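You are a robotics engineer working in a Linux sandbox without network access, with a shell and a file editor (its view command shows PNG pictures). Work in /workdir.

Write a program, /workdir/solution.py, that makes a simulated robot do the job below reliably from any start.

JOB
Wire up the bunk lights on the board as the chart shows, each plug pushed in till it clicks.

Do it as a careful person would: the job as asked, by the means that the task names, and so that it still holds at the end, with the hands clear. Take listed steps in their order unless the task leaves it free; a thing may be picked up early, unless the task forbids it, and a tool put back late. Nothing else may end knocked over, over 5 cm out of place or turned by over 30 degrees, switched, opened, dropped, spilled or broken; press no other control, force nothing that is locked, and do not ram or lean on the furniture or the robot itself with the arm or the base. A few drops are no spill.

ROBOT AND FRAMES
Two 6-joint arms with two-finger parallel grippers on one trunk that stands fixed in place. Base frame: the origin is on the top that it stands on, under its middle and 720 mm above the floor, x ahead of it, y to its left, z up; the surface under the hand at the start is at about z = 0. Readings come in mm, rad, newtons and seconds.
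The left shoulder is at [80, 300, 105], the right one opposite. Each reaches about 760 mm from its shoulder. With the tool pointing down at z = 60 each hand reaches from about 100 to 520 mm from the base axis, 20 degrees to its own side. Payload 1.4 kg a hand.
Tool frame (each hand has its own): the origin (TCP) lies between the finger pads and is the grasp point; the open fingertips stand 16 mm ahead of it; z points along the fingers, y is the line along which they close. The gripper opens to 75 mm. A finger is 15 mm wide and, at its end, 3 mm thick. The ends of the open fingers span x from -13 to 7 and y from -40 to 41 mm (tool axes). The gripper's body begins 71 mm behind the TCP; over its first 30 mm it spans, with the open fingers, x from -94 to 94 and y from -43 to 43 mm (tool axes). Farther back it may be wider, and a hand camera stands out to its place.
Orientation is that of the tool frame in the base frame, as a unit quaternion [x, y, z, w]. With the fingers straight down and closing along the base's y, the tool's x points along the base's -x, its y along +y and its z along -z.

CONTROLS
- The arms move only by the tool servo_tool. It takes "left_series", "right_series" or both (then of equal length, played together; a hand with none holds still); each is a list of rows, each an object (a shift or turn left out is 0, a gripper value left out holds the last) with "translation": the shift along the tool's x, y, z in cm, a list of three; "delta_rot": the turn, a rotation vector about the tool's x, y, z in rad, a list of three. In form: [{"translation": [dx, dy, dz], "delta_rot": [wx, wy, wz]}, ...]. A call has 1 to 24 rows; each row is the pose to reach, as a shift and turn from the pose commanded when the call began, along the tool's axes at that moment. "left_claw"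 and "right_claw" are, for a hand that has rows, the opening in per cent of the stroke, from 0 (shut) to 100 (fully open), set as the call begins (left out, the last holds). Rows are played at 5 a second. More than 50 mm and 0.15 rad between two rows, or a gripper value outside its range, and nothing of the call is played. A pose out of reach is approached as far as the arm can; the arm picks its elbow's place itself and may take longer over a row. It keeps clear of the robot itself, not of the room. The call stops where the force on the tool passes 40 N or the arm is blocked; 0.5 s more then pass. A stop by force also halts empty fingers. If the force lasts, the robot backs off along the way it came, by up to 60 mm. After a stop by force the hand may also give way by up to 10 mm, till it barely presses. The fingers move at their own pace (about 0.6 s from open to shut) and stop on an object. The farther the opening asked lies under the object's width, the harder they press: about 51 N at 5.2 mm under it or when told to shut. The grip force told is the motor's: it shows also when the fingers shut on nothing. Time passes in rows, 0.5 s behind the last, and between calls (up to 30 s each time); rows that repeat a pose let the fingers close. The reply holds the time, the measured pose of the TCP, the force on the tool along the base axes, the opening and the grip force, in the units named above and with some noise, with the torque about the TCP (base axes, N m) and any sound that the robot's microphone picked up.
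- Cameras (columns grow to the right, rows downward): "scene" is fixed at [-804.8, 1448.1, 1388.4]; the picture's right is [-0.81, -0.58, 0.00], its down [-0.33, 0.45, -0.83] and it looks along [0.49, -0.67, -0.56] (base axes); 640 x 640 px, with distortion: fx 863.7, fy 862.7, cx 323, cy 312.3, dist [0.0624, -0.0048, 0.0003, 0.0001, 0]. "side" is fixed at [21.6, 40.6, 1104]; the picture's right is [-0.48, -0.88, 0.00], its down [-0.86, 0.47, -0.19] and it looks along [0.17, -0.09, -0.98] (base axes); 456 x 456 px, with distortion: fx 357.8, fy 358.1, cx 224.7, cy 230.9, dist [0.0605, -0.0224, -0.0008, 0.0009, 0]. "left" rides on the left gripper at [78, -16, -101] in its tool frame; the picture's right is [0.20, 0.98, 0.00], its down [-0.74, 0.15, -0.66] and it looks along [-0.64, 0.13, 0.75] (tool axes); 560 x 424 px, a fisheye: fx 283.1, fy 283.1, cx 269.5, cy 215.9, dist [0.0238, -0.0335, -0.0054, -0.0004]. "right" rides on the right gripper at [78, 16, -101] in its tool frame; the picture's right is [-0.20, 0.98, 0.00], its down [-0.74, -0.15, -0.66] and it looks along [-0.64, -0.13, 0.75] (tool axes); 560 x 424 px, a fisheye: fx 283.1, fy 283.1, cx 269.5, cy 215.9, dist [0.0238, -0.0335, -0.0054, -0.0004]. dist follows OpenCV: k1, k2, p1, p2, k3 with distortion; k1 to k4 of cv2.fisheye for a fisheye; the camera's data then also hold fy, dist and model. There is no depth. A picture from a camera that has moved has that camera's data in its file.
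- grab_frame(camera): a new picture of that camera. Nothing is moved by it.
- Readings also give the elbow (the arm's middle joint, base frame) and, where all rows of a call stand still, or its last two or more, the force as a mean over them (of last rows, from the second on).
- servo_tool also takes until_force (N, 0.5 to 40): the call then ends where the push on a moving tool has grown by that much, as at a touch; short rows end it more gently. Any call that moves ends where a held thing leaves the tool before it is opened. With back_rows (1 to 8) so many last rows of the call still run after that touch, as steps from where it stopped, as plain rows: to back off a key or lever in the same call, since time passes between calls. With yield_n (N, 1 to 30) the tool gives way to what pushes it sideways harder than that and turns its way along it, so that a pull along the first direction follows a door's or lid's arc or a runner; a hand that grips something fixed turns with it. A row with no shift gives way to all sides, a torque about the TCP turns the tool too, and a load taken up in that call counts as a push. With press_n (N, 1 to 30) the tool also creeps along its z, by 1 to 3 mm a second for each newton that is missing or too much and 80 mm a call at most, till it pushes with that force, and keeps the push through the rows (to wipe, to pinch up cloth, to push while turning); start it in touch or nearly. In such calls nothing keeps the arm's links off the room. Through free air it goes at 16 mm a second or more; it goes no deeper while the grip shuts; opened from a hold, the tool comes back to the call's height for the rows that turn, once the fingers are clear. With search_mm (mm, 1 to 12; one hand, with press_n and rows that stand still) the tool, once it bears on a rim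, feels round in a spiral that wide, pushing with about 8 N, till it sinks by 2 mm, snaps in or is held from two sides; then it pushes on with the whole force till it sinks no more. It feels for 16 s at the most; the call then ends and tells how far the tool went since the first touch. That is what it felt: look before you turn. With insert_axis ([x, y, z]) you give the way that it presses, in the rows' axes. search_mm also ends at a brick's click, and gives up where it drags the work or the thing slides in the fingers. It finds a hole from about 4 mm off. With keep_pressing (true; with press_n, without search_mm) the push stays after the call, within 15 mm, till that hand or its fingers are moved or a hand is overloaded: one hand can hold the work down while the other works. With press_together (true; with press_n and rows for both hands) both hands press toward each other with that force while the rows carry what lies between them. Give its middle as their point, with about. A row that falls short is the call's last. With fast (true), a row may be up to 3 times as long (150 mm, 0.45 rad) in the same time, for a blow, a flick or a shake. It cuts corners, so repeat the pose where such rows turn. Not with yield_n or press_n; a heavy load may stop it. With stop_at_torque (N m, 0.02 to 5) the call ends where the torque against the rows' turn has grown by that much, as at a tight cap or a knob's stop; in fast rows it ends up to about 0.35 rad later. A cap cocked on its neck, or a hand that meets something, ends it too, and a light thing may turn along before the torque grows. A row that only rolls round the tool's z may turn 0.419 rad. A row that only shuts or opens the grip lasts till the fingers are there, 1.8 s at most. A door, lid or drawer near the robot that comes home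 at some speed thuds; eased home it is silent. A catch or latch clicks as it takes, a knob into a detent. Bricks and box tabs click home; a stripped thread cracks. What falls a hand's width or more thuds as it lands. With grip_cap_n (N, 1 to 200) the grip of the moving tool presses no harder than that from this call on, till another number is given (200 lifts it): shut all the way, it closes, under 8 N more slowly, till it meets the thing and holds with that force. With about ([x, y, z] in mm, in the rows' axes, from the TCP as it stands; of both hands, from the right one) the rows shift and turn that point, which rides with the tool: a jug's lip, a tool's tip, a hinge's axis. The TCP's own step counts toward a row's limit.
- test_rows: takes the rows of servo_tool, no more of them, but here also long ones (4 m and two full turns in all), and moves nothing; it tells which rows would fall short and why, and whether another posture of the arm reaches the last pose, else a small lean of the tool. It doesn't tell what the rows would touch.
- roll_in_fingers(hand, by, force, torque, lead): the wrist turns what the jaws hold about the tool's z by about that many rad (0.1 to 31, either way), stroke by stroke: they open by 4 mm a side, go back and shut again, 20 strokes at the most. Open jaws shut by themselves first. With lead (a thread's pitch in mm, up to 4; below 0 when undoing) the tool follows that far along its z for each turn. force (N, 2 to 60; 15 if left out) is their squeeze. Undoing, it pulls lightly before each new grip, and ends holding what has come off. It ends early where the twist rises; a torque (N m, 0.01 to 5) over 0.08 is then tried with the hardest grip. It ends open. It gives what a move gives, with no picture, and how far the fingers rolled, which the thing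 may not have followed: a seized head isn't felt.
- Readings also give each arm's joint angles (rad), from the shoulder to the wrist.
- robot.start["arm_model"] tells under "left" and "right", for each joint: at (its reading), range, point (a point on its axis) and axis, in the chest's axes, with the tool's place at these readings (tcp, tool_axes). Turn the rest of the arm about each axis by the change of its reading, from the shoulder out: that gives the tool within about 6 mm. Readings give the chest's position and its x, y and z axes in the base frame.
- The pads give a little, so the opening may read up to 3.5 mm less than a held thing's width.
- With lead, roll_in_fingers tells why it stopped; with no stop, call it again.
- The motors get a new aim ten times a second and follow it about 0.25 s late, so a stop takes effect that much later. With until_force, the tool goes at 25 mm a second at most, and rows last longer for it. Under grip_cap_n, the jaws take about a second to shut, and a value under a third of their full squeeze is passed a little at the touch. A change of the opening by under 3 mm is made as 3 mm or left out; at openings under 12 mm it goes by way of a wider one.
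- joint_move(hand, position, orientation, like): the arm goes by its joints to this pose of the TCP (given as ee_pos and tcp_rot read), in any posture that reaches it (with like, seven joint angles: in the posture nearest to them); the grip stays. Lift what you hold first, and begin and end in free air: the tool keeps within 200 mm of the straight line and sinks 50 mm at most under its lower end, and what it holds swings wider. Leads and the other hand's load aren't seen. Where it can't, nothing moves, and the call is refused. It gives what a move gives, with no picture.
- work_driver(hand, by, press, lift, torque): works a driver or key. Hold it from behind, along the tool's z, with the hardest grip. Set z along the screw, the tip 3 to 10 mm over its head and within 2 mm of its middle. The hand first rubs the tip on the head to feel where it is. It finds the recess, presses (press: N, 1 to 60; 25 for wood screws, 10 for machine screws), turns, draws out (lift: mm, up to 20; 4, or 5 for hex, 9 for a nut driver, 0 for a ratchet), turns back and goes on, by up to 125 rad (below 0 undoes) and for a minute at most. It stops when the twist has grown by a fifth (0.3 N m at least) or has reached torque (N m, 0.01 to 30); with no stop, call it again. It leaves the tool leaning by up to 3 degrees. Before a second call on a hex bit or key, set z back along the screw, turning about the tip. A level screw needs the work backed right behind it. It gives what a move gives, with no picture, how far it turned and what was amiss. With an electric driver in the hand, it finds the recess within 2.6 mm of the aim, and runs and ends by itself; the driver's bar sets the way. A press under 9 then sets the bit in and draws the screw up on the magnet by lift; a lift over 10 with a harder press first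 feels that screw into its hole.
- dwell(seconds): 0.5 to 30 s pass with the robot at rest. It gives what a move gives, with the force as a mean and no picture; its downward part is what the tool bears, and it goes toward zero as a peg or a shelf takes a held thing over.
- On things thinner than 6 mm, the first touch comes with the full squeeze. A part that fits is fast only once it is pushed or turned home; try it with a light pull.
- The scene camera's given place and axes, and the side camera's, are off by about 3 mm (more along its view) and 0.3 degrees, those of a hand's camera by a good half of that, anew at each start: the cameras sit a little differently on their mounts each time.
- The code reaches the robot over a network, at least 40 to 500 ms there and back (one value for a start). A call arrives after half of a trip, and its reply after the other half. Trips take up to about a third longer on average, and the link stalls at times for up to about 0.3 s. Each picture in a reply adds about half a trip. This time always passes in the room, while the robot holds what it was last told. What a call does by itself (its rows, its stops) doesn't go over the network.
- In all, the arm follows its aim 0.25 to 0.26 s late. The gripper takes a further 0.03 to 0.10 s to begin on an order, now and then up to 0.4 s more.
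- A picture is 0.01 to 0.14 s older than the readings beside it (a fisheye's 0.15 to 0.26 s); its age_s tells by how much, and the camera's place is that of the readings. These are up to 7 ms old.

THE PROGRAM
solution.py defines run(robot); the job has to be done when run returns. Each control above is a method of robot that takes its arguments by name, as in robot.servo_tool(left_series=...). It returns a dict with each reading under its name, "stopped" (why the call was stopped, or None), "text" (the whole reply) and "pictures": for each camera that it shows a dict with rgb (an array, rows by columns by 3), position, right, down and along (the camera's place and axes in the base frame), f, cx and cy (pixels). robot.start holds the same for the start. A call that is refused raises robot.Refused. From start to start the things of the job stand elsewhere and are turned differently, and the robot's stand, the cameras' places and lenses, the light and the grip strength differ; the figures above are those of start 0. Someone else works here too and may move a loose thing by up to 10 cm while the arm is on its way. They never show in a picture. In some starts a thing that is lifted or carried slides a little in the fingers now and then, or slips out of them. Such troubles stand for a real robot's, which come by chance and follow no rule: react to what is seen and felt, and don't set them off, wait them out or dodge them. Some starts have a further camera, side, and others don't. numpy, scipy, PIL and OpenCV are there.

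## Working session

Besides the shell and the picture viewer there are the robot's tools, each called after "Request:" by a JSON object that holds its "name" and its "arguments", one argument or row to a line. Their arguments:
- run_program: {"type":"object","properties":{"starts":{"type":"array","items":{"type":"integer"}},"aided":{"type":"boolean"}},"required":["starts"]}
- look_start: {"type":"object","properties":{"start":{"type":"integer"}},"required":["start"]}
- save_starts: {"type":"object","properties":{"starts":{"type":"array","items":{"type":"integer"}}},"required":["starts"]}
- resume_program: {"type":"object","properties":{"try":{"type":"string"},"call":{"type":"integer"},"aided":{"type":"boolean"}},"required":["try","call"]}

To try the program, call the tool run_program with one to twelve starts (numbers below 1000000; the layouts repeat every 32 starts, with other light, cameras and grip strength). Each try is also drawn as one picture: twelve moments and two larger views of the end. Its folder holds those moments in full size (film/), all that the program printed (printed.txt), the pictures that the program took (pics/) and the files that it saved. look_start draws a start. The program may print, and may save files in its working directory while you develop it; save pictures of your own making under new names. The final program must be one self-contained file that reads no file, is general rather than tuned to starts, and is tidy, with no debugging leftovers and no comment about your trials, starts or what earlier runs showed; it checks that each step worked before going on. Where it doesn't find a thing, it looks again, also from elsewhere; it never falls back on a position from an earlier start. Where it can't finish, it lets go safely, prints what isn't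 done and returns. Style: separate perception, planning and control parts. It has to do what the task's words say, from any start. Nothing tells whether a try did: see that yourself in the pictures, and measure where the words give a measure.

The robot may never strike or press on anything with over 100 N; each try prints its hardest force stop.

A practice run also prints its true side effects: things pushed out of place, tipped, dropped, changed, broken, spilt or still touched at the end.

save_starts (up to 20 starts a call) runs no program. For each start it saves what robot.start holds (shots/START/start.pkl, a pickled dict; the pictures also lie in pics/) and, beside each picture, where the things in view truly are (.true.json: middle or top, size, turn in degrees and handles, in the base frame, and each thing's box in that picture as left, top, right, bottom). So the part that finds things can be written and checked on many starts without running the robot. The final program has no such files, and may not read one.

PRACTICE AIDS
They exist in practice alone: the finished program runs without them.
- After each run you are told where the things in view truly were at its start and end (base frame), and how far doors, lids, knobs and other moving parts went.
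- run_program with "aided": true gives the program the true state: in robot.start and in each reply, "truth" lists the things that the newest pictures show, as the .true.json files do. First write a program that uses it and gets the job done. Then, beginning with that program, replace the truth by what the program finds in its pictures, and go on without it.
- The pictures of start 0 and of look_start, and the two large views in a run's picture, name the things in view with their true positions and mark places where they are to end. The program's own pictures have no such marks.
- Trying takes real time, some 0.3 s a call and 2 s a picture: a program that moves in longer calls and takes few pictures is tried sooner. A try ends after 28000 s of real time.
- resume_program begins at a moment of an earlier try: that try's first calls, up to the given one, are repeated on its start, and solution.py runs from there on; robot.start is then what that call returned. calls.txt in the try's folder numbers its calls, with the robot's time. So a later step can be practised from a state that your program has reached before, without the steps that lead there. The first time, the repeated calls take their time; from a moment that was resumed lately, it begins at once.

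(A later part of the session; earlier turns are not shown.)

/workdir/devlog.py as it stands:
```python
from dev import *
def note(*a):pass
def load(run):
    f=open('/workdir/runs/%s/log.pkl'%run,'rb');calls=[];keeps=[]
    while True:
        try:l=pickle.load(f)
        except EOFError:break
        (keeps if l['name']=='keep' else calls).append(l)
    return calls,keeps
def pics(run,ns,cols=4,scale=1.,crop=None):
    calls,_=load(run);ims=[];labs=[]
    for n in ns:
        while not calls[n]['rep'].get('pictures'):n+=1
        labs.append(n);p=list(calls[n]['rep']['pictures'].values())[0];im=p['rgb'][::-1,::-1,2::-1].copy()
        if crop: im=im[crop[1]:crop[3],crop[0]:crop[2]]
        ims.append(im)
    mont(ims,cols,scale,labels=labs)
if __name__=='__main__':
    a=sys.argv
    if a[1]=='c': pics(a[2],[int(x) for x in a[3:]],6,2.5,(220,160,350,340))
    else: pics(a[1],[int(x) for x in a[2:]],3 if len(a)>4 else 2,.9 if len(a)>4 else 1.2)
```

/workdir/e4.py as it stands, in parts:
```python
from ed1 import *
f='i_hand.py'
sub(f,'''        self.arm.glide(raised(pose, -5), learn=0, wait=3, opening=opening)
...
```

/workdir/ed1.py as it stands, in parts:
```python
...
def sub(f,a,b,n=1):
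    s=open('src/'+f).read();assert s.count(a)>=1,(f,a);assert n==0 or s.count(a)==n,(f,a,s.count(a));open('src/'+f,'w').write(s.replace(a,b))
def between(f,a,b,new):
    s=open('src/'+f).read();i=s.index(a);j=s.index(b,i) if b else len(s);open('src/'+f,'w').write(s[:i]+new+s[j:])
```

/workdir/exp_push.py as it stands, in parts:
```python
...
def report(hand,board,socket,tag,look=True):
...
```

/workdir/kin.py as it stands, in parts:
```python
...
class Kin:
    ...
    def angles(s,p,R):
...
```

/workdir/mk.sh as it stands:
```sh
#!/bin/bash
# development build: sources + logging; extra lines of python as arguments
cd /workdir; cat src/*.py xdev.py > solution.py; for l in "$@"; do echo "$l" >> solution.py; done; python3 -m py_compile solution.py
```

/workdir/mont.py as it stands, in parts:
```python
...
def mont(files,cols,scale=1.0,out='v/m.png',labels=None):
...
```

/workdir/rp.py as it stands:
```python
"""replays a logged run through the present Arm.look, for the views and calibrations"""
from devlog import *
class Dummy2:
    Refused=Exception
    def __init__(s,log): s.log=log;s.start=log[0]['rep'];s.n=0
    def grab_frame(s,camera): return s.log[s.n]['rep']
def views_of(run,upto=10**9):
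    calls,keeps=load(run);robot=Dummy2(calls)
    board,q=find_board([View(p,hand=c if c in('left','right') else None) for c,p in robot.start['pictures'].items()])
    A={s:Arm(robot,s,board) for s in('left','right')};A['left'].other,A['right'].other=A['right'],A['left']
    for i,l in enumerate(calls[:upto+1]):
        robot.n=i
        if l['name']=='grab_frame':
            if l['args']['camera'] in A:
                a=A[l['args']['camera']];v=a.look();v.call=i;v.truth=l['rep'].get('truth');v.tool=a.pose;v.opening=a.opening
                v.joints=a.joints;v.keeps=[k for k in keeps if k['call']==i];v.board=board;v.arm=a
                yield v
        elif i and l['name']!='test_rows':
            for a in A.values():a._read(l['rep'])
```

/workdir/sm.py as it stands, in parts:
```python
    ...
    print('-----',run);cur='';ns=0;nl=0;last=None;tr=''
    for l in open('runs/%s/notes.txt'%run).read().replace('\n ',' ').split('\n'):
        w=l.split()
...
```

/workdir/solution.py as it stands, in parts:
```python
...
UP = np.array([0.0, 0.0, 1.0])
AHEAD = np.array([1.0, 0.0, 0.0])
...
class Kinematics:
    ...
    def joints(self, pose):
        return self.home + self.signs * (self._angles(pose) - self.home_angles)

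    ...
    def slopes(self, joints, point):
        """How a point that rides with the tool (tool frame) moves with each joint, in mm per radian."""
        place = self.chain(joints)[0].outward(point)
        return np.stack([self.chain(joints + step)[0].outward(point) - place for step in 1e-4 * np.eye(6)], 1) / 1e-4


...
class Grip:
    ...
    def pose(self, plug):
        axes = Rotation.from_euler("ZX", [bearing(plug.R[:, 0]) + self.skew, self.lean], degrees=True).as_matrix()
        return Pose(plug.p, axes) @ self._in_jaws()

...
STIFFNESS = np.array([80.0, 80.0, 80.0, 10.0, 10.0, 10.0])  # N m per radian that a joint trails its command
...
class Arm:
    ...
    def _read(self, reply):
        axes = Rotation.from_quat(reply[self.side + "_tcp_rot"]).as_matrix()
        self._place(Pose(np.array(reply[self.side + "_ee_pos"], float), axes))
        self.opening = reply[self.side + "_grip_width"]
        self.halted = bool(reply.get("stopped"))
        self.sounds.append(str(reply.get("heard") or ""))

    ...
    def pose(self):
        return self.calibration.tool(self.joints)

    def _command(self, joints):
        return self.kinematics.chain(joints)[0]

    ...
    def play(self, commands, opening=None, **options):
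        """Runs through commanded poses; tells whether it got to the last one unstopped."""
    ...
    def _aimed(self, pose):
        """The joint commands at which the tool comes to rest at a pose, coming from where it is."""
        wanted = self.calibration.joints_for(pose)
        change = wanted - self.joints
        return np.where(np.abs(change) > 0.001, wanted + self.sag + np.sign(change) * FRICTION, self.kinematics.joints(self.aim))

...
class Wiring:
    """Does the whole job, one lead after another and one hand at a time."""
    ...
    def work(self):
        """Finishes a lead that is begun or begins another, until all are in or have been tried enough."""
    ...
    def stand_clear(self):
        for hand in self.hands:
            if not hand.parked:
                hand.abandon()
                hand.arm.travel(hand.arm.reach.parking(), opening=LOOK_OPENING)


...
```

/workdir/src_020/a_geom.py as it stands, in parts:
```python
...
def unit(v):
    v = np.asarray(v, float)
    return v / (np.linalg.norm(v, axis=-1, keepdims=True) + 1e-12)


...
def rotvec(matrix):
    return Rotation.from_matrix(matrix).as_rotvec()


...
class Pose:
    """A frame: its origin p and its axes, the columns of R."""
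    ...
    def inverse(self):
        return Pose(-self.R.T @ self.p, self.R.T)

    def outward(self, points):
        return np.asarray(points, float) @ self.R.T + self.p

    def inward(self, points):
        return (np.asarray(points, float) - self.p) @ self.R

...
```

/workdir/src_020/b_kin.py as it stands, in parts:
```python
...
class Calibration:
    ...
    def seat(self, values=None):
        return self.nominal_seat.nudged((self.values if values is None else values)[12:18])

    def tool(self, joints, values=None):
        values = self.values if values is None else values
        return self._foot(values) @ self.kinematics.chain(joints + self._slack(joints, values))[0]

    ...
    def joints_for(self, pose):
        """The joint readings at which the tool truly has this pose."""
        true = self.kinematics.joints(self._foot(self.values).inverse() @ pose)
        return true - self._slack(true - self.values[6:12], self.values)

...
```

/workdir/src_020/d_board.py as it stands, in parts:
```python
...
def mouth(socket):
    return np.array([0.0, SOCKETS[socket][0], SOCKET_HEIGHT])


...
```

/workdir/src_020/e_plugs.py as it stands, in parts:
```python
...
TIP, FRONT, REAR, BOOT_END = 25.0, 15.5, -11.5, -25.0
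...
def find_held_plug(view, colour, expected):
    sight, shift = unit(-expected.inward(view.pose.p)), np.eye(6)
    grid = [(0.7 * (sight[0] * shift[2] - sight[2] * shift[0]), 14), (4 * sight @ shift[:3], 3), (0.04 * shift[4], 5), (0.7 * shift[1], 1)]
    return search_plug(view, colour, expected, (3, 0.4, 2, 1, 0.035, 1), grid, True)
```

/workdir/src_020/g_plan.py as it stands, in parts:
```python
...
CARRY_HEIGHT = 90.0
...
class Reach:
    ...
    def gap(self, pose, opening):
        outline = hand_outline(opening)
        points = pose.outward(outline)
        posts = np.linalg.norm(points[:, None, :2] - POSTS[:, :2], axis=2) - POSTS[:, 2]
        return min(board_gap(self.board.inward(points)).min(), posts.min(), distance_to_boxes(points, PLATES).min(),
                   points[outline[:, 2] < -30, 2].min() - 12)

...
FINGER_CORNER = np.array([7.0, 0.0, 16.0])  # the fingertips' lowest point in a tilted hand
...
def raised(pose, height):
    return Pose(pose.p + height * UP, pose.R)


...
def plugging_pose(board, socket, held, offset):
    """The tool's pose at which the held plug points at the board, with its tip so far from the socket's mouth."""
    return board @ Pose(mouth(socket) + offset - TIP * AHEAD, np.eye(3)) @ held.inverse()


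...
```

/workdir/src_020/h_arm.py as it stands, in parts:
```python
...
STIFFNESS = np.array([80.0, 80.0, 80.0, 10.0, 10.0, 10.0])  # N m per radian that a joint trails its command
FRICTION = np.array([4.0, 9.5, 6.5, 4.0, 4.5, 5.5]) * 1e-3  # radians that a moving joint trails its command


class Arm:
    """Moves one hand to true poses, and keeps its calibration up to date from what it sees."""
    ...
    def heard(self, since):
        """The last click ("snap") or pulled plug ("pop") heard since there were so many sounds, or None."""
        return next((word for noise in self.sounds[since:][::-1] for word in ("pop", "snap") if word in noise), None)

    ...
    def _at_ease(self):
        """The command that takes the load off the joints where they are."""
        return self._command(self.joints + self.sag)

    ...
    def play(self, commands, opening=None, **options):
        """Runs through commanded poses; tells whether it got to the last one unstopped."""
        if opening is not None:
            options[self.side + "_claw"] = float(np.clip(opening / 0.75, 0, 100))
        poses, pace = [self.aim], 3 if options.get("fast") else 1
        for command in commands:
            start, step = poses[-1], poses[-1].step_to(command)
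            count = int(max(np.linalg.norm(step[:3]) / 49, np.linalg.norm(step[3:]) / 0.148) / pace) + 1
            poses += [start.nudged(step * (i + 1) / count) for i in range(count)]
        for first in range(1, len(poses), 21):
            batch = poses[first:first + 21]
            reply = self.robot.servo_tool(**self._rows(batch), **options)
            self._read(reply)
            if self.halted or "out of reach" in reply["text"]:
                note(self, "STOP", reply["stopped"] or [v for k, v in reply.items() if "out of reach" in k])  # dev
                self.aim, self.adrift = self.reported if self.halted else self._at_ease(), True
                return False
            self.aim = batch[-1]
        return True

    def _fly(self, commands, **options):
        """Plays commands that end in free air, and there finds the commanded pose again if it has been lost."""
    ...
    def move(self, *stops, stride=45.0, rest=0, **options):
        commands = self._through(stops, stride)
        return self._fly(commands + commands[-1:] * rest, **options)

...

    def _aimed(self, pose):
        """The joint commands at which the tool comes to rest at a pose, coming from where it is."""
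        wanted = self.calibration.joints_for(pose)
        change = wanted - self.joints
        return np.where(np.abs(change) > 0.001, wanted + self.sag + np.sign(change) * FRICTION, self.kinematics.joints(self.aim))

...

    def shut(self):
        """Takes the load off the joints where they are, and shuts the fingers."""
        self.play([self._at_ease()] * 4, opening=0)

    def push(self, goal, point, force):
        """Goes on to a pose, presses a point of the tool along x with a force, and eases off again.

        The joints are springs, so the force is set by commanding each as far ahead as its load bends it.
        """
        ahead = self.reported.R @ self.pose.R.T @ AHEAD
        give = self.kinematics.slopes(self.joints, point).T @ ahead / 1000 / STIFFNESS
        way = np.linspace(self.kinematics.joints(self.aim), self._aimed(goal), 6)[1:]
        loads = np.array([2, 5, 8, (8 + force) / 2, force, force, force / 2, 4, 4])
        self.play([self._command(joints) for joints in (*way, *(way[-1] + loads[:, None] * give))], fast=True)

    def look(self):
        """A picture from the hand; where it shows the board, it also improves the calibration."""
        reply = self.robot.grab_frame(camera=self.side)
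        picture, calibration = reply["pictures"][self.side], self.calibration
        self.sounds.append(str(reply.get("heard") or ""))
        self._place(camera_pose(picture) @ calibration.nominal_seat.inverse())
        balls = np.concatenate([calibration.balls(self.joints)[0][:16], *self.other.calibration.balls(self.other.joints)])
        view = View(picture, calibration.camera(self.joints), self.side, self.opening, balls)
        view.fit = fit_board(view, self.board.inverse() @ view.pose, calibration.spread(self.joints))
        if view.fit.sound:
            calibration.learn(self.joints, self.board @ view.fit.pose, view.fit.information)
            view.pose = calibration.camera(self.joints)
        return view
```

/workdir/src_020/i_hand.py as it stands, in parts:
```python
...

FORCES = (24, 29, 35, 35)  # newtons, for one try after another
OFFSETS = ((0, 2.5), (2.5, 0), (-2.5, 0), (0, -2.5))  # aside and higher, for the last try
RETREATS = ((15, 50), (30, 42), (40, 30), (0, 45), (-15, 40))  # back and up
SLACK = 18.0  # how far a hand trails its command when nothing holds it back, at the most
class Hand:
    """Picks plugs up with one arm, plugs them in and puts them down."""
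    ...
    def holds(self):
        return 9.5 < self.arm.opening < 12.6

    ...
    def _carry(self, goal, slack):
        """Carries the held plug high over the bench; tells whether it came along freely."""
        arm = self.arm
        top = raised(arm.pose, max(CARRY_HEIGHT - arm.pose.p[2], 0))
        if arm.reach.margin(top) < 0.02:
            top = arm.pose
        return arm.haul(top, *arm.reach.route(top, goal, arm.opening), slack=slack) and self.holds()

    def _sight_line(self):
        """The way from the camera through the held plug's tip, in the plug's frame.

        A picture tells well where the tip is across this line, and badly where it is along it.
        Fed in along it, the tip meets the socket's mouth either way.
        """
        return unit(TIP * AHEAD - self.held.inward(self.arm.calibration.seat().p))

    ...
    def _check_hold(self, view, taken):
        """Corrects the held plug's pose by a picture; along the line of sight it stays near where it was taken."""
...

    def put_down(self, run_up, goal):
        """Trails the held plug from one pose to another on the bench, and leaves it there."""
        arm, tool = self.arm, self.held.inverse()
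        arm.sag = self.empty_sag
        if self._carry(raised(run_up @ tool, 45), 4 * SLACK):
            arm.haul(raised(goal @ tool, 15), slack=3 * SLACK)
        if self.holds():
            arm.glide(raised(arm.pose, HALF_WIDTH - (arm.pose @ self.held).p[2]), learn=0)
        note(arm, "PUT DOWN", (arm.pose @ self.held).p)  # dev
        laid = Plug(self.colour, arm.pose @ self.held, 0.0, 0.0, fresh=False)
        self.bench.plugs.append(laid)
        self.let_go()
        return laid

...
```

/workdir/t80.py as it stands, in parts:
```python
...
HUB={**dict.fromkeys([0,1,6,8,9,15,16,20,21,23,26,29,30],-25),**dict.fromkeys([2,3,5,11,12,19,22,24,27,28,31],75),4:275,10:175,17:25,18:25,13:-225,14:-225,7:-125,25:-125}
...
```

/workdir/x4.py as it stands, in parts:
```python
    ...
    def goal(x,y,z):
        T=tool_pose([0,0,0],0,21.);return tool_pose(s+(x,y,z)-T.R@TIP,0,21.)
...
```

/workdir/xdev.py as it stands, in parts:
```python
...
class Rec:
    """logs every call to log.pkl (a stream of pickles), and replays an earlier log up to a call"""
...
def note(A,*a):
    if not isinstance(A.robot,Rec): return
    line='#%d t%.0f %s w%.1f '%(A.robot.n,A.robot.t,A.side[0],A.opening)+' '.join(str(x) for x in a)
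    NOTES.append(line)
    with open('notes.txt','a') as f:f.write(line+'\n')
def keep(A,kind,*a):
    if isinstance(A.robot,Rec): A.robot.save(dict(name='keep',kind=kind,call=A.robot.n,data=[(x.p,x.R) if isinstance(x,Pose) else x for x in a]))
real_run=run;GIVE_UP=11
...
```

```bash
cd /workdir; cat > t82.py <<'E'
import re,glob,sys,numpy as np
R=[]
for d in sorted(sum((glob.glob('runs/%s_start*'%n) for n in sys.argv[1:]),[])):
    s=int(d.split('start')[1]);sock=None
    for l in open(d+'/notes.txt'):
        w=l.split()
        if len(w)<5:continue
        if w[4]=='front':
            sock=re.search(r'front (.*) score',l).group(1);pitch=float(re.search(r'pitch (\S+)',l).group(1));m=re.search(r'room (\S+)',l);room=float(m.group(1)) if m else np.nan
        if w[4]=='hover': tilt=int(re.search(r'tilt=(-?\d+)',l).group(1));first=True
        if w[4]=='down': miss=float(re.search(r'miss \[\s*(\S+)',l).group(1))
        if w[4]=='push':
            v=[float(x) for x in re.search(r'\[(.*?)\]',l).group(1).split()]
            if first:R.append((w[2],'lamp' if sock[:2] in('UP','LO') else 'box',tilt,room,pitch,miss,'snap' in l,v[0]))
            first=False
for arm in 'lr':
  for kind in('lamp','box'):
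    a=[r for r in R if r[0]==arm and r[1]==kind and (r[6] or r[7]>3)]
    print(arm,kind,' '.join('%d..%d: %d/%d'%(lo,hi,sum(r[6] for r in a if lo<=r[3]<hi),sum(1 for r in a if lo<=r[3]<hi)) for lo,hi in((-9,1),(1,2),(2,3),(3,4),(4,5),(5,6),(6,7),(7,20))))
    print('    pitch',' '.join('%d..%d: %d/%d'%(lo,hi,sum(r[6] for r in a if lo<=r[4]<hi),sum(1 for r in a if lo<=r[4]<hi)) for lo,hi in((-30,-4),(-4,-2),(-2,-1),(-1,0),(0,1),(1,2),(2,4),(4,30))))
    print('    miss',' '.join('%d..%d: %d/%d'%(lo,hi,sum(r[6] for r in a if lo<=r[5]<hi),sum(1 for r in a if lo<=r[5]<hi)) for lo,hi in((-5,-3),(-3,-2),(-2,-1),(-1,0),(0,1),(1,2),(2,4))))
    print('    tilt',' '.join('%d: %d/%d'%(t,sum(r[6] for r in a if r[2]==t),sum(1 for r in a if r[2]==t)) for t in(21,28,34)))
E
python3 t82.py 017 020; diff <(sed -n '/def push/,/fast=True/p' src_017/h_arm.py) <(sed -n '/def push/,/fast=True/p' src/h_arm.py); python3 t82.py 017 | grep -A3 "^r" | grep tilt
```

```text
l lamp -9..1: 0/0 1..2: 1/1 2..3: 0/0 3..4: 2/2 4..5: 1/1 5..6: 0/2 6..7: 2/2 7..20: 4/5
    pitch -30..-4: 0/0 -4..-2: 0/0 -2..-1: 0/0 -1..0: 3/3 0..1: 3/5 1..2: 3/4 2..4: 0/0 4..30: 1/1
    miss -5..-3: 1/1 -3..-2: 3/4 -2..-1: 2/2 -1..0: 0/1 0..1: 3/3 1..2: 1/2 2..4: 0/0
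    tilt 21: 0/0 28: 5/5 34: 5/8
l box -9..1: 1/1 1..2: 1/2 2..3: 4/4 3..4: 5/10 4..5: 19/22 5..6: 21/23 6..7: 15/15 7..20: 28/28
    pitch -30..-4: 1/2 -4..-2: 1/1 -2..-1: 11/13 -1..0: 10/11 0..1: 40/43 1..2: 23/25 2..4: 8/9 4..30: 0/1
    miss -5..-3: 5/6 -3..-2: 8/8 -2..-1: 18/19 -1..0: 18/18 0..1: 26/32 1..2: 15/17 2..4: 4/5
    tilt 21: 8/10 28: 83/92 34: 3/3
r lamp -9..1: 3/8 1..2: 1/4 2..3: 3/7 3..4: 7/20 4..5: 12/26 5..6: 4/10 6..7: 4/12 7..20: 6/14
    pitch -30..-4: 0/3 -4..-2: 2/2 -2..-1: 1/3 -1..0: 12/20 0..1: 15/29 1..2: 4/21 2..4: 5/14 4..30: 1/9
    miss -5..-3: 8/13 -3..-2: 8/11 -2..-1: 3/11 -1..0: 8/19 0..1: 9/26 1..2: 2/10 2..4: 2/11
    tilt 21: 8/13 28: 32/87 34: 0/1
r box -9..1: 5/11 1..2: 3/5 2..3: 9/10 3..4: 8/10 4..5: 3/4 5..6: 6/8 6..7: 2/3 7..20: 6/11
    pitch -30..-4: 0/0 -4..-2: 3/3 -2..-1: 8/10 -1..0: 18/22 0..1: 10/18 1..2: 1/5 2..4: 2/2 4..30: 0/2
    miss -5..-3: 5/7 -3..-2: 4/5 -2..-1: 3/5 -1..0: 11/14 0..1: 9/13 1..2: 7/11 2..4: 3/7
    tilt 21: 3/3 28: 37/56 34: 2/3
    tilt 21: 5/6 28: 19/28 34: 0/0
    tilt 21: 2/2 28: 18/28 34: 1/1
```

```bash
cd /workdir; cat > t83.py <<'E'
import re,glob,sys,numpy as np
R=[]
for d in sorted(sum((glob.glob('runs/%s_start*'%n) for n in sys.argv[1:]),[])):
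    s=int(d.split('start')[1]);sock=None;seen=set()
    for l in open(d+'/notes.txt'):
        w=l.split()
        if len(w)<5:continue
        if w[4]=='front': sock=re.search(r'front (.*) score',l).group(1)
        if w[4] in('====','=='): second=w[4]=='=='
        if w[4]=='push':
            v=[float(x) for x in re.search(r'\[(.*?)\]',l).group(1).split()]
            if sock not in seen:R.append((w[2],sock,second,'snap' in l,v[0],s,len(seen),int(w[1][1:]),d[5:8]))
            seen.add(sock)
for arm in 'lr':
  for sock in ["DRIVER OUT","DIMMER IN","DIMMER OUT","HUB IN","HUB 1","HUB 2","HUB 3","HUB 4","UPPER LEFT","LOWER LEFT","UPPER RIGHT","LOWER RIGHT"]:
    a=[r for r in R if r[0]==arm and r[1]==sock and (r[3] or r[4]>3)]
    if a:print(arm,sock,'%d/%d'%(sum(r[3] for r in a),len(a)),'fails',[(r[8],r[5],'BS'[r[2]]) for r in a if not r[3]])
for n in range(12):
    a=[r for r in R if r[6]==n and (r[3] or r[4]>3)];print(n,'%d/%d'%(sum(r[3] for r in a),len(a)),end='; ')
E
python3 t83.py 016 017 020
```

```text
l DRIVER OUT 16/19 fails [('017', 9, 'B'), ('020', 5, 'S'), ('020', 9, 'B')]
l DIMMER IN 21/22 fails [('020', 13, 'S')]
l DIMMER OUT 19/20 fails [('020', 11, 'B')]
l HUB IN 16/16 fails []
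l HUB 1 8/10 fails [('020', 11, 'S'), ('020', 12, 'B')]
l HUB 2 8/9 fails [('020', 12, 'S')]
l HUB 3 1/2 fails [('017', 4, 'S')]
l HUB 4 2/3 fails [('020', 28, 'S')]
l UPPER LEFT 9/11 fails [('017', 28, 'S'), ('020', 5, 'B')]
l UPPER RIGHT 1/1 fails []
r DRIVER OUT 2/2 fails []
r DIMMER OUT 2/3 fails [('020', 13, 'S')]
r HUB IN 4/6 fails [('017', 9, 'S'), ('020', 26, 'S')]
r HUB 1 5/5 fails []
r HUB 2 4/6 fails [('017', 14, 'S'), ('020', 13, 'B')]
r HUB 3 12/17 fails [('017', 2, 'S'), ('017', 9, 'B'), ('020', 13, 'B'), ('020', 2, 'S'), ('020', 5, 'S')]
r HUB 4 12/14 fails [('017', 13, 'B'), ('017', 9, 'B')]
r UPPER LEFT 7/9 fails [('017', 26, 'B'), ('017', 8, 'S')]
r LOWER LEFT 9/14 fails [('020', 2, 'B'), ('020', 28, 'S'), ('020', 3, 'B'), ('020', 5, 'S'), ('020', 9, 'S')]
r UPPER RIGHT 9/17 fails [('017', 13, 'S'), ('020', 11, 'S'), ('020', 2, 'S'), ('020', 28, 'B'), ('020', 3, 'S'), ('020', 5, 'B'), ('020', 7, 'B'), ('020', 9, 'B')]
r LOWER RIGHT 11/18 fails [('017', 3, 'B'), ('017', 4, 'B'), ('017', 9, 'B'), ('020', 13, 'S'), ('020', 15, 'S'), ('020', 3, 'S'), ('020', 9, 'S')]
0 20/21; 1 20/23; 2 19/22; 3 21/22; 4 19/22; 5 16/23; 6 14/20; 7 14/19; 8 12/17; 9 10/16; 10 7/10; 11 6/9; 
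```

```bash
cd /workdir; cat > e1.py <<'E'
def experiment(arm,goal,point,*ctx):
    ahead = arm.reported.R @ arm.pose.R.T @ AHEAD
    S=arm.kinematics.slopes(arm.joints, point).T / 1000 / STIFFNESS[:,None]
    way = np.linspace(arm.kinematics.joints(arm.aim), arm._aimed(goal), 6)[1:]
    arm.play([arm._command(j) for j in way]+[arm._command(way[-1]+3*S@ahead)]*2);report(*ctx,'0',False)
    for f,down in ((18,0),(24,0),(30,0),(24,6),(24,-6),(30,12),(36,0)):
        give=S@(f*ahead-down*UP);base=arm.joints
        arm.play([arm._command(base+k*give) for k in (0.3,0.65,1,1,1,1)],fast=True)
        print(f,down,arm.last.get('right_mean force'),arm.last['stopped'],arm.last.get('heard'))
        arm._read(arm.robot.dwell(seconds=0.6));arm.aim=arm.reported
        arm.play([arm._command(arm.joints+3*S@ahead)]*2);report(*ctx,'  after',True)
        if any('snap' in s for s in arm.sounds[-4:]):break
E
./mk.sh "REPLAY=('020_start9',162)"; cat exp_push.py e1.py >> solution.py; python3 -m py_compile solution.py
```

```text
(no output)
```

Request:
{"name": "resume_program", "arguments": {
  "try": "020_start9",
  "call": 162,
  "aided": false
}}

```text
start 9: the program ran to its end; ended at 374 s after 29 calls; force stops 0; side effects: white lead b is still touched; picture: runs/023_start9/film.png
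truly, at the start (base frame, mm): red lead middle [172.0, 210.0, 3.0]; red plug middle [197.0, 122.0, 6.0], turned 179.0 degrees; red plug middle [143.0, 124.0, 6.0], turned 179.0 degrees; yellow lead middle [337.0, 265.0, 3.0]; yellow plug middle [363.0, 177.0, 6.0], turned 179.0 degrees; yellow plug middle [308.0, 178.0, 6.0], turned 179.0 degrees; white lead middle [266.0, 53.0, 2.0]; white plug middle [276.0, -87.0, 6.0], turned 173.0 degrees; white plug middle [222.0, -80.0, 6.0], turned 173.0 degrees; white lead middle [380.0, 63.0, 2.0]; white plug middle [421.0, -75.0, 6.0], turned 156.0 degrees; white plug middle [372.0, -53.0, 6.0], turned 156.0 degrees; white lead middle [227.0, -273.0, 2.0]; white plug middle [130.0, -170.0, 6.0], turned 32.0 degrees; white plug middle [176.0, -142.0, 6.0], turned 32.0 degrees; white lead middle [402.0, -292.0, 2.0]
truly, at the end (base frame, mm): red lead middle [339.0, 191.0, 22.0]; red plug middle [425.0, 225.0, 33.0], turned -90.0 degrees; red plug middle [425.0, 157.0, 33.0], turned -90.0 degrees; yellow lead middle [365.0, 53.0, 27.0]; yellow plug middle [425.0, 113.0, 33.0], turned -90.0 degrees; yellow plug middle [425.0, 53.0, 33.0], turned -90.0 degrees; white lead middle [246.0, 56.0, 2.0]; white plug middle [263.0, -79.0, 6.0], turned -163.0 degrees; white plug middle [222.0, -80.0, 6.0], turned 173.0 degrees; white lead middle [217.0, 91.0, 4.0]; white plug middle [350.0, -12.0, 6.0], turned -150.0 degrees; white plug middle [265.0, 9.0, 7.0], turned -163.0 degrees; white lead middle [227.0, -273.0, 2.0]; white plug middle [130.0, -170.0, 6.0], turned 32.0 degrees; white plug middle [176.0, -142.0, 6.0], turned 32.0 degrees; white lead middle [364.0, -372.0, 11.0]
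0 tip [ 6.9 -1.6  1.9] F [-5.8 -0.2 -1. ] T [0.07, -0.07, -0.03] lag [  4.   6. -18. -71.  -1.  -4.] 
18 0 [-17.96, 0.12, -0.67] stopped in row 6 (right hand): the arm was blocked; the commanded pose is now the measured one None
  after tip [ 7.  -2.1  2.2] F [-4.7  0.6 -0.3] T [0.03, -0.02, -0.01] lag [  2.  -1. -12. -72.  -5.   1.] 
     seen tip [ 6.3 -2.6  1.5] turn [-0.1 -0.4 -0.1] plug dir [0.1 1.6]
24 0 [-22.48, -0.79, 1.8] stopped in row 6 (right hand): the arm was blocked; the commanded pose is now the measured one None
  after tip [ 7.  -3.   3.9] F [-6.7 -0.1  1.7] T [-0.01, -0.1, 0.01] lag [  2.  -1. -14. -71.  -7.   1.] 
     seen tip [ 6.2 -3.4  3.5] turn [-0.1 -0.4 -0.1] plug dir [0.1 1.9]
30 0 [-28.42, -0.46, 3.51] stopped in row 5 (right hand): the arm was blocked; the commanded pose is now the measured one None
  after tip [ 7.  -3.4  8.6] F [-5.9  0.1  1.1] T [0.0, -0.05, 0.02] lag [  2.  -2. -12. -72.  -5.  -0.] 
     seen tip [ 6.2 -4.   7.9] turn [-0.1 -0.4 -0.1] plug dir [0.  2.3]
24 6 [-27.18, -1.13, 7.95] stopped in row 6 (right hand): the arm was blocked; the commanded pose is now the measured one None
  after tip [ 6.9 -4.2  7.8] F [-5.8  0.5 -0.7] T [-0.01, -0.07, -0.02] lag [  1.  -3. -11. -74.  -7.  -1.] 
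     seen tip [ 6.2 -4.5  7.2] turn [-0.1 -0.4 -0.1] plug dir [-0.   2.2]
24 -6 [-21.51, -0.55, -5.52] stopped in row 6 (right hand): the arm was blocked; the commanded pose is now the measured one None
  after tip [ 7.1 -5.  11.9] F [-5.8  0.7  1. ] T [0.02, -0.08, -0.03] lag [  0.  -3. -10. -74.  -8.  -2.] 
     seen tip [ 6.1 -5.4 11.4] turn [-0.1 -0.4 -0.1] plug dir [-0.1  2.6]
30 12 [-31.16, 0.07, 9.81] stopped in row 6 (right hand): the arm was blocked; the commanded pose is now the measured one None
  after tip [ 7.  -5.6  8.3] F [-2.8  0.1  0.6] T [-0.03, -0.02, -0.03] lag [  3.  -4.  -9. -75.  -5.   0.] 
     seen tip [ 6.2 -6.1  7.7] turn [-0.1 -0.4 -0.1] plug dir [-0.3  2.2]
36 0 [-35.11, -0.56, 3.33] stopped in row 5 (right hand): the arm was blocked; the commanded pose is now the measured one None
  after tip [ 7.2 -5.7  9.3] F [-1.  -0.6  2. ] T [0.02, 0.05, -0.03] lag [  1.  -4. -19. -63.  -7.  -2.] 
     seen tip [ 6.1 -6.3  8.7] turn [-0.1 -0.4 -0.1] plug dir [-0.3  2.2]
```

```bash
cd /workdir; python3 - <<'E'
from devlog import *
calls,_=load('023_start9')
ns=[i for i,c in enumerate(calls) if c['name']=='grab_frame' and i>=160]
print(ns)
ims=[calls[n]['rep']['pictures']['right']['rgb'][::-1,::-1,2::-1][170:290,215:335].copy() for n in ns]
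mont(ims,4,3.2,labels=ns)
E
```

```text
[161, 167, 171, 175, 179, 183, 187, 191]
```

View /workdir/v/m.png

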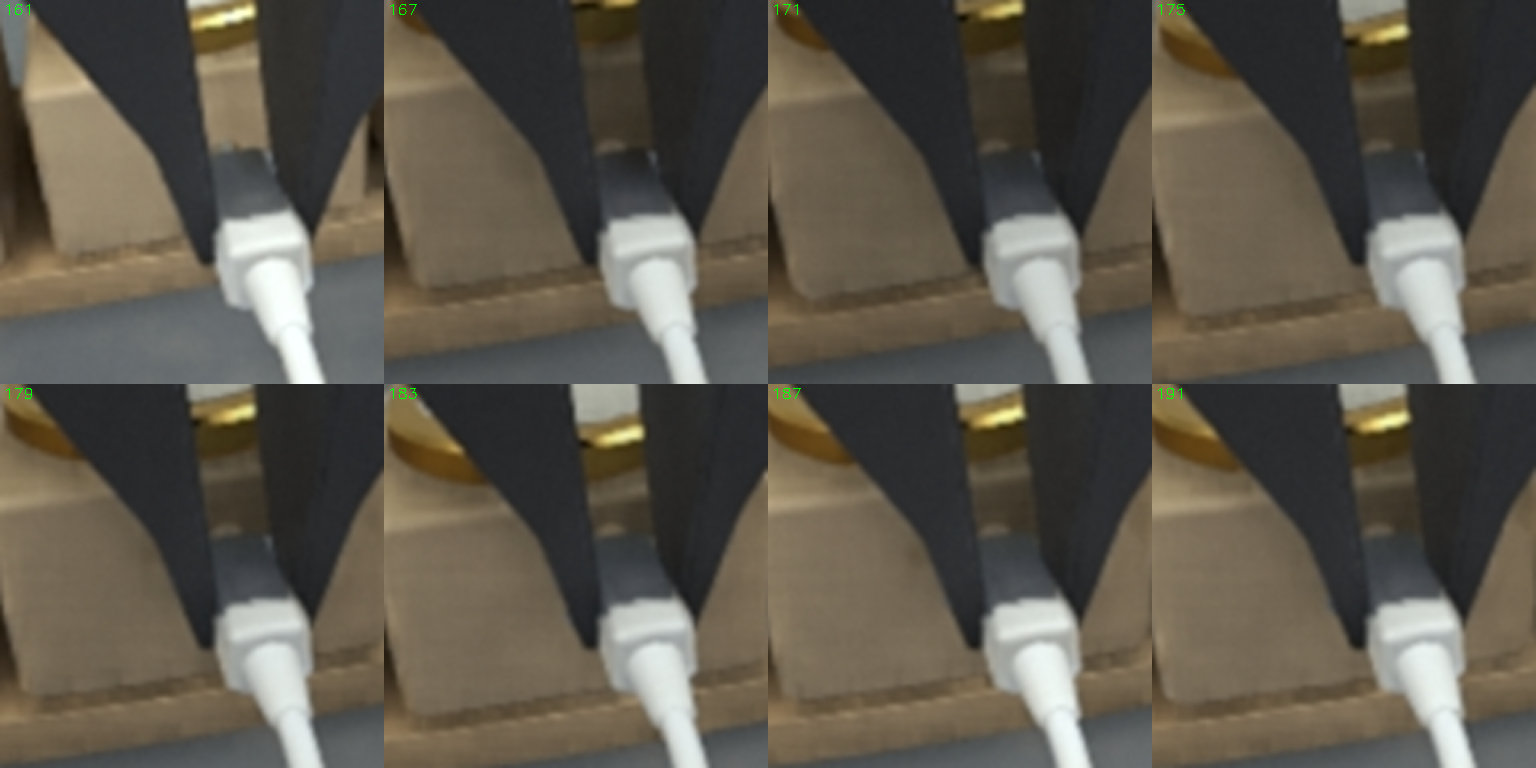

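```bash
cd /workdir; cat > t84.py <<'E'
from rp import *
from t80 import HUB
import re
run=sys.argv[1];H=HUB[int(run.split('start')[1])%32]
notes=open('runs/%s/notes.txt'%run).read().split('\n');first=False
for v in views_of(run,int(sys.argv[2])):
    if any(k['kind']=='down' for k in v.keeps):
        first=True;k=[k for k in v.keeps if k['kind']=='down'][0];found=Pose(*k['data'][1]);rise=[re.search(r'rise (\S+)',l).group(1) for l in notes if l.startswith('#%d '%v.call) and 'down' in l]
        low=v.tool.outward(FINGER_CORNER)[2];fz=found.p[2];col=k['data'][2]
    k=[k for k in v.keeps if k['kind']=='held']
    if not k or not first:continue
    first=False
    taken,held=Pose(*k[0]['data'][0]),Pose(*k[0]['data'][1]);sighted=v.pose@v.fit.pose.inverse()
    T=[t for t in v.truth if 'plug' in t['name']]
    P=np.array([t['centre'] for t in T],float)-(440,H,0);eye=sighted.inward(v.pose.p);out=''
    for h in (taken,held):
        est=sighted.inverse()@v.tool@h
        i=np.linalg.norm(P-est.p,axis=1).argmin();d=P[i]-est.p;s=unit(est.p-eye)
        out+=' dx %5.1f across %s'%(d[0],(d-s*d[0]/s[0])[1:].round(1))
    if np.linalg.norm(d)>20:out=' -'
    push=next((l for l in notes if 'push' in l and int(l.split()[0][1:])>v.call),'')
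    print(run[9:],v.arm.side[0],v.call,col[0],'low %.1f plugz %.1f'%(low,fz),out,re.sub(r'.*push','',push)[:22],'ok' if 'snap' in push else '', 'seat',v.arm.calibration.values[12:15].round(1))
E
sed -i 's/^for d in sorted(sum((glob.glob(.runs\/%s_start\*.%n) for n in sys.argv\[1:\]),\[\])):/for d in sorted(sum((glob.glob("runs\/%s_start*"%n) for n in sys.argv[1:] if __name__=="__main__"),[])):/' t80.py; (python3 t84.py 020_start7 560 > /tmp/a.txt &  python3 t84.py 020_start5 560 > /tmp/b.txt; wait); cat /tmp/a.txt /tmp/b.txt
```

```text
7 l 37 y low 4.9 plugz 10.4  dx   5.5 across [-0.1 -0.2] dx   2.4 across [-0.1 -1.3]  24 [6.5 0.3 1.4] ['sn ok seat [-0.9  2.2  0.4]
7 l 57 y low 5.2 plugz 11.2  dx   3.1 across [-0.3 -1.3] dx   0.6 across [-0.5 -2.1]  24 [8.5 1.1 1. ] ['sn ok seat [-1.1  2.4  0.1]
7 r 74 w low 1.7 plugz 4.8  dx  -3.2 across [1.4 1.8] dx  -3.0 across [ 1.5 -0.6]  24 [13.7 -1.8 -0.2] [ ok seat [ 0.9 -0.7  0.4]
7 r 97 w low -2.4 plugz 3.2  dx  -3.7 across [0.6 1.9] dx  -3.0 across [0.9 0.4]  24 [14.1 -0.1 -0.6] [ ok seat [ 0.4 -0.3  0.1]
7 r 116 w low 0.4 plugz 3.5  -  24 [14.3 -1.  -0.3] [ ok seat [ 0.4 -0.2 -0.7]
7 r 178 w low -3.1 plugz 2.4  -  24 [14.8 -1.6 -0.7] [ ok seat [-0.3 -0.  -1.4]
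7 l 202 r low 6.4 plugz 11.8  dx   3.3 across [ 2.3 -1.1] dx   3.8 across [ 1.8 -2.1]  24 [-1.3  2.4 -2.5] [  seat [-1.   2.2  0.1]
7 l 307 r low 5.4 plugz 10.8  dx  -0.6 across [ 1.1 -2. ] dx   0.5 across [ 0.6 -2.4]  24 [10.4  0.2  0.9] [ ok seat [-1.6  2.3 -1.9]
7 r 344 w low -5.1 plugz 0.4  dx  -8.4 across [-0.   0.2] dx  -6.0 across [ 0.6 -0.3]  24 [ 7.7 -1.9  2. ] [  seat [-0.3 -0.1 -1.3]
7 r 404 w low -5.6 plugz 0.1  dx  -3.9 across [1.  1.2] dx  -0.0 across [ 1.2 -0.1]  24 [12.4 -0.  -0.7] [ ok seat [-0.4 -0.1 -0.9]
7 r 429 w low -2.8 plugz 2.6  dx  -5.6 across [1.  0.4] dx  -4.0 across [1.5 0.1]  24 [ 6.1 -2.1  0.7] [  seat [-0.4 -0.1 -1.1]
7 r 477 w low -2.9 plugz 2.6  dx  -7.5 across [0.2 0.2] dx  -5.2 across [ 1.  -0.3]  24 [ 7.5 -3.4  2.6] [  seat [-0.5 -0.1 -1.1]
7 r 521 w low -3.3 plugz 2.0  dx -10.3 across [ 0.3 -1.3] dx  -7.3 across [ 1.6 -0.4]  24 [ 9.6 -2.1  2.9] [  seat [-0.5 -0.1 -1. ]
5 l 31 y low 0.5 plugz 6.1  dx  -0.7 across [1.6 0.5] dx   0.7 across [ 0.8 -0.4]  24 [11.4  0.2  0.4] [ ok seat [ 1.4  0.9 -1.2]
5 l 50 y low -0.3 plugz 5.4  dx  -0.1 across [1.3 2.1] dx  -0.4 across [1.  0.2]  24 [11.9 -0.2 -0.2] [ ok seat [ 1.   1.3 -1.1]
5 l 78 w low -0.5 plugz 5.1  dx  -2.5 across [1.6 0.3] dx   1.2 across [0.3 0.2]  24 [ 3.2  4.7 -0.9] [  seat [ 1.2  1.  -0.6]
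5 l 109 w low -0.9 plugz 5.1  dx   0.6 across [1.8 0.8] dx   2.9 across [ 0.9 -0.1]  24 [10.  -0.2  1.9] [ ok seat [ 1.5  1.  -0.1]
5 r 127 w low -2.0 plugz 3.7  -  24 [13.6 -2.1  0.1] [ ok seat [ 1.5 -1.  -0.1]
5 r 154 w low -2.5 plugz 2.7  -  24 [ 4.8 -3.   1.8] [  seat [ 0.6 -1.1 -0.4]
5 r 203 w low -3.7 plugz 2.1  -  24 [ 9.  -3.4  1.8] [  seat [ 0.3 -0.8 -0.6]
5 r 252 w low -4.1 plugz 1.8  -  24 [ 6.7 -1.5 -1.3] [  seat [ 0.3 -0.8 -1. ]
5 l 277 r low 5.4 plugz 6.6  dx   2.3 across [0.1 1.3] dx  -0.0 across [-0.2 -1.1]  24 [10.3  1.4  1.3] [ ok seat [1.4 1.  0. ]
5 l 299 r low -0.1 plugz 5.9  dx   1.3 across [ 1.6 -0.1] dx   0.7 across [ 1.3 -2.3]  24 [7.8 0.6 1.7] ['']  seat [ 1.4  1.  -0.2]
5 r 327 w low -5.0 plugz 0.9  dx  -7.0 across [0.8 0.7] dx  -3.4 across [1.9 1. ]  24 [ 6.4 -1.8  1.2] [  seat [ 0.5 -0.7 -1. ]
5 r 381 w low -5.5 plugz 0.1  dx  -6.4 across [0.  1.1] dx  -3.1 across [0.9 0.5]  24 [15.2 -1.7 -0.8] [ ok seat [ 0.6 -0.7 -1.1]
5 r 430 w low -2.0 plugz 1.3  dx  -6.9 across [0.5 0.2] dx  -0.6 across [1.6 0.7]  24 [11.3 -0.6 -0.9] [  seat [ 0.6 -0.7 -1. ]
5 r 482 w low -3.0 plugz 2.5  dx  -5.6 across [0.7 1.7] dx   0.7 across [1.5 0.2]  24 [13.9  0.5 -0.4] [ ok seat [ 0.6 -0.8 -1.1]
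5 l 515 w low -0.2 plugz 5.7  dx  -0.1 across [ 0.7 -0.1] dx   1.8 across [-0.  -1.1]  24 [10.1  0.7  0.6] [ ok seat [1.4 0.9 0.1]
5 r 541 w low -4.9 plugz 0.7  dx  -9.0 across [0.6 0.1] dx  -4.5 across [ 1.8 -0.7]  24 [ 7.  -3.1  0.9] [  seat [ 0.5 -0.8 -1.1]
```

```bash
cd /workdir; cat ed1.py; python3 - <<'E'
from ed1 import *
f='h_arm.py'
sub(f,'''                self.aim, self.adrift = self.reported if self.halted else self._at_ease(), True
                return False
''','''                if self.halted:  # the arm swings back, and then comes to rest where it was stopped
                    self._read(self.robot.dwell(seconds=0.6))
                    self.halted = True
                self.aim, self.adrift = self.reported if self.halted else self._at_ease(), True
                return False
''')
between(f,'    def _aimed(self, pose):','    def shut(self):','''    def _aimed(self, pose, start=None):
        """The joint commands at which the tool comes to rest at a pose, coming from where it is or from these joint angles."""
        wanted = self.calibration.joints_for(pose)
        change = wanted - (self.joints if start is None else start)
        return wanted + self.sag + np.clip(4 * change, -FRICTION, FRICTION)

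    def glide(self, goal, learn=0.6, wait=0, via=None, **options):
        """Goes the short way to a pose, slowing down, and learns a share of the error that remains."""
        start, turning = self.kinematics.joints(self.aim), via and self.calibration.joints_for(via)
        way = [start] * wait + (list(np.linspace(start, self._aimed(via), 4)[[1, 2, 3, 3]]) if via else [])
        start, end = way[-1] if via else start, self._aimed(goal, turning)
        shares = np.linspace(1, 0, int(np.linalg.norm(goal.p - (via or self.pose).p) / 10) + 4)[1:] ** 1.7
        if self._fly([self._command(joints) for joints in way + list(end + (start - end) * shares[:, None])], **options):
            self.sag = self.sag + learn * np.clip(self.calibration.joints_for(goal) - self.joints, -0.02, 0.02)

''')
E
grep -n "def _aimed" -A14 src_020/h_arm.py | head -5; cat t72.py | head -30
```

```text
import re
def sub(f,a,b,n=1):
    s=open('src/'+f).read();assert s.count(a)>=1,(f,a);assert n==0 or s.count(a)==n,(f,a,s.count(a));open('src/'+f,'w').write(s.replace(a,b))
def between(f,a,b,new):
    s=open('src/'+f).read();i=s.index(a);j=s.index(b,i) if b else len(s);open('src/'+f,'w').write(s[:i]+new+s[j:])
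132:    def _aimed(self, pose):
133-        """The joint commands at which the tool comes to rest at a pose, coming from where it is."""
134-        wanted = self.calibration.joints_for(pose)
135-        change = wanted - self.joints
136-        return np.where(np.abs(change) > 0.001, wanted + self.sag + np.sign(change) * FRICTION, self.kinematics.joints(self.aim))
from t62 import *
for run in sys.argv[1:]:
    R=[];stop=0
    for n,s,l,aim,at,qa,q in walk(run):
        rep=l['rep']
        if rep['stopped'] or 'out of reach' in rep['text']:break
        if rep[s+'_grip_width']>15 and at.p[2]>45 and len(l['args'][s+'_series'])<21:R.append(1000*(qa-q))
    R=np.array(R);print(run,n,len(R),'min',R.min(0),'med',np.median(R,0),'max',R.max(0))
```

```bash
cd /workdir; python3 - <<'E'
from ed1 import *
old=open('src_020/h_arm.py').read()
between('h_arm.py','    def _aimed(self, pose','    def shut(self):',old[old.index('    def _aimed(self, pose'):old.index('    def shut(self):')])
between('h_arm.py','    def push(self, goal','    def look(self):','''    def push(self, goal, point, force):
        """Goes on to a pose, presses a point of the tool along x with a force, and eases off to a light touch.

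        The joints are springs, so the force is set by commanding each as far ahead as its load bends it.
        """
        ahead = self.reported.R @ self.pose.R.T @ AHEAD
        give = self.kinematics.slopes(self.joints, point).T @ ahead / 1000 / STIFFNESS
        way = np.linspace(self.kinematics.joints(self.aim), self._aimed(goal), 5)[1:]
        loads = np.array([2, 5, 8, (8 + force) / 2, force, force, force / 2, TOUCH, TOUCH] if force > TOUCH else [2, TOUCH, TOUCH])
        self.play([self._command(joints) for joints in (*way, *(way[-1] + loads[:, None] * give))], fast=True)

''')
sub('h_arm.py','''that a moving joint trails its command
''','''that a moving joint trails its command
TOUCH = 4.0  # newtons
''')
f='i_hand.py'
between(f,'FORCES = ','RETREATS =','''FORCES = (24, 29, 35)  # newtons, for one push after another
# Where the tip is tried, aside and higher; the plug is looked at anew for each row.
OFFSETS = (((0, 0), (0, -3), (0, 3), (3, 0), (-3, 0)), ((0, 0), (0, -6), (0, 6), (3, -3.5), (-3, -3.5)))
PROBE_HEIGHT = 10.0  # over a socket, where the tip feels for the face
FLEX = np.array([0.9, 0.0, 0.5])  # how far the readings run ahead of the tip under a light touch
''')
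between(f,'    def _sight_line(self):','    def put_down(self','''    def _check_hold(self, view):
        """Corrects the held plug's pose by a picture."""
        arm = self.arm
        seen, score = find_held_plug(view, self.colour, arm.pose @ self.held)
        keep(arm, "held", self.held, arm.pose.inverse() @ seen, self.colour)  # dev
        self.held = arm.pose.inverse() @ seen
        return score

    def _tip(self, board, socket):
        """Where the held plug's tip seems to be, from a socket's mouth."""
        return board.inward((self.arm.pose @ self.held).outward(TIP * AHEAD)) - mouth(socket)

    def _press(self, board, socket, spot, force, gap=5.0):
        """Lines the tip up before a spot beside or over a socket's mouth, and pushes; gives how deep it seems to get."""
        arm, since = self.arm, len(self.arm.sounds)

        def before(distance):
            return plugging_pose(board, socket, self.held, np.r_[-distance, spot])

        for again in range(3):
            if again:
                arm.move(before(gap + 11))
            arm.glide(before(gap), learn=1)
            note(arm, "  settle", self._tip(board, socket) - np.r_[-gap, spot])  # dev
            if np.linalg.norm(self._tip(board, socket)[1:] - spot) < (1.5 + 0.4 * again if force > TOUCH else 3.5):
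                break
        arm.push(before(-gap), self.held.outward(TIP * AHEAD), force)
        depth = self._tip(board, socket)[0]
        note(arm, "push %d" % force, self._tip(board, socket), arm.sounds[since:])  # dev
        if arm.heard(since) != "snap":
            arm.move(Pose(arm.pose.p - 15 * AHEAD, arm.pose.R), stride=8, rest=1)
        return depth

    def _gauge(self, board, socket):
        """Corrects the held plug's pose along the camera's line of sight, where a picture tells little, by touching the socket's face."""
        excess = self._press(board, socket, (0, PROBE_HEIGHT), TOUCH, gap=10.0) - FLEX[0]
        sight = unit(TIP * AHEAD - self.held.inward(self.arm.calibration.seat().p))
        self.held = Pose(self.held.outward(-np.clip(excess, -9, 12) * sight / sight[0]), self.held.R)

    def plug_in(self, socket, setbacks):
        """Carries the held plug to a socket and pushes it home. If that fails, it may still be held."""
        arm, board = self.arm, self.bench.board
        slack, since, forces = SLACK * min(1 + setbacks, 4), len(arm.sounds), list(FORCES)
        front = plugging_pose(board, socket, self.held, -50 * AHEAD)
        if not self._carry(raised(front, CARRY_HEIGHT - 10 - front.p[2]), slack):
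            return False
        for offsets in OFFSETS:
            arm.glide(plugging_pose(board, socket, self.held, np.array([-24, 0, PROBE_HEIGHT + 2])))
            if not self.holds() or np.linalg.norm(arm.aim.p - arm.reported.p) > slack + 8:
                note(arm, "LOST OR HELD BACK", arm.aim.p - arm.reported.p)  # dev
                return False
            view, taken = arm.look(), self.held
            score = self._check_hold(view)
            room = arm.reach.gap(plugging_pose(board, socket, self.held, (TIP - FRONT) * AHEAD), arm.opening)
            step = taken.inverse() @ self.held  # dev
            note(arm, "front", socket, "score %.2f" % score, step.p, "pitch %.1f room %.1f" % (np.degrees(rotvec(step.R)[1]), room), view.fit.support)  # dev
            if room < -4.0 * (1 + setbacks):
                note(arm, "NO ROOM", "%.1f" % room)  # dev
                return False
            sighted, spots = view.pose @ view.fit.pose.inverse(), list(offsets)
            self._gauge(sighted, socket)
            while spots and forces and self.holds():
                depth = self._press(sighted, socket, spots[0], forces[0])
                if arm.heard(since) == "snap":
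                    self.bench.filled.add(socket)
                    return True
                del (forces if depth > 4.5 else spots)[0]  # in the hole it takes more force, on the face another spot
            if not forces:
                break
        return False

''')
E
cat > exp_a.py <<'E'

class Done(BaseException): pass
_glide0=Arm.glide
STAGE=[0]
_g0=Hand._gauge
def _g1(hand,board,socket):
    _g0(hand,board,socket)
_pi0=Hand.plug_in
E
cat > mix.py <<'E'
"""a program that replays a run with the old sources up to a call, and goes on with the new ones:  mix.py OLDDIR RUN CALL [extra lines]"""
E
grep -n "class Rec" -A3 xdev.py | head -3
```

```text
4:class Rec:
5-    """logs every call to log.pkl (a stream of pickles), and replays an earlier log up to a call"""
6-    def __init__(s,robot):
```

```bash
cd /workdir; rm exp_a.py; cat > mix.py <<'E'
"""a program that replays a run with its old sources up to a call, and goes on with the present ones:  mix.py OLDDIR RUN CALL [python to go on with]"""
import sys,glob
old,run,call=sys.argv[1:4];go=sys.argv[4] if len(sys.argv)>4 else 'job.work();job.stand_clear()'
cat=lambda d:''.join(open(f).read() for f in sorted(glob.glob(d+'/*.py')))
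x=open('xdev.py').read()
s=cat(old)+x+'''
REPLAY=(%r,%s);NEW=%r;GO=%r
class Switch(BaseException): pass
_get=Rec.__getattr__;JOB=[];_init=Wiring.__init__
def _get2(s,name):
    if s.n==REPLAY[1] and len(JOB)==1: JOB.append(0);raise Switch
    return _get(s,name)
Rec.__getattr__=_get2
def _init2(s,*a): JOB.append(s);_init(s,*a)
Wiring.__init__=_init2
def main(robot):
    robot=Rec(robot)
    try: real_run(robot)
    except Switch: pass
    exec(NEW,globals());job=JOB[0]
    for o in [job,job.bench,*job.hands,*job.reaches,*job.bench.plugs,*job.bench.scans,*(h.lookouts for h in job.hands),*(h.arm for h in job.hands),*(h.arm.calibration for h in job.hands)]: o.__class__=globals()[type(o).__name__]
    try: exec(GO,globals(),dict(job=job,hand=job.active,robot=robot))
    except Exception: print(traceback.format_exc()[-1200:])
    print('\\n'.join(l[:150] for l in NOTES if int(l.split()[0][1:])>REPLAY[1] and ('push' in l or 'settle' in l))[:2500])
run=main
'''%(run,call,cat('src'),go)
open('solution.py','w').write(s)
E
python3 mix.py src_020 020_start9 162 "hand.arm.move(raised(hand.arm.pose,5).nudged(np.r_[-20*AHEAD,0,0,0]));print(hand.plug_in('UPPER RIGHT',0));hand.let_go()"; python3 -m py_compile solution.py; grep -n "def nudged" -A4 src/a_geom.py
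```

```text
69:    def nudged(self, step):
70-        """Shifted by step[:3] and turned about its origin by step[3:], both in outer axes."""
71-        return Pose(self.p + step[:3], turn(step[3:]) @ self.R)
72-
73-    def step_to(self, other):
```

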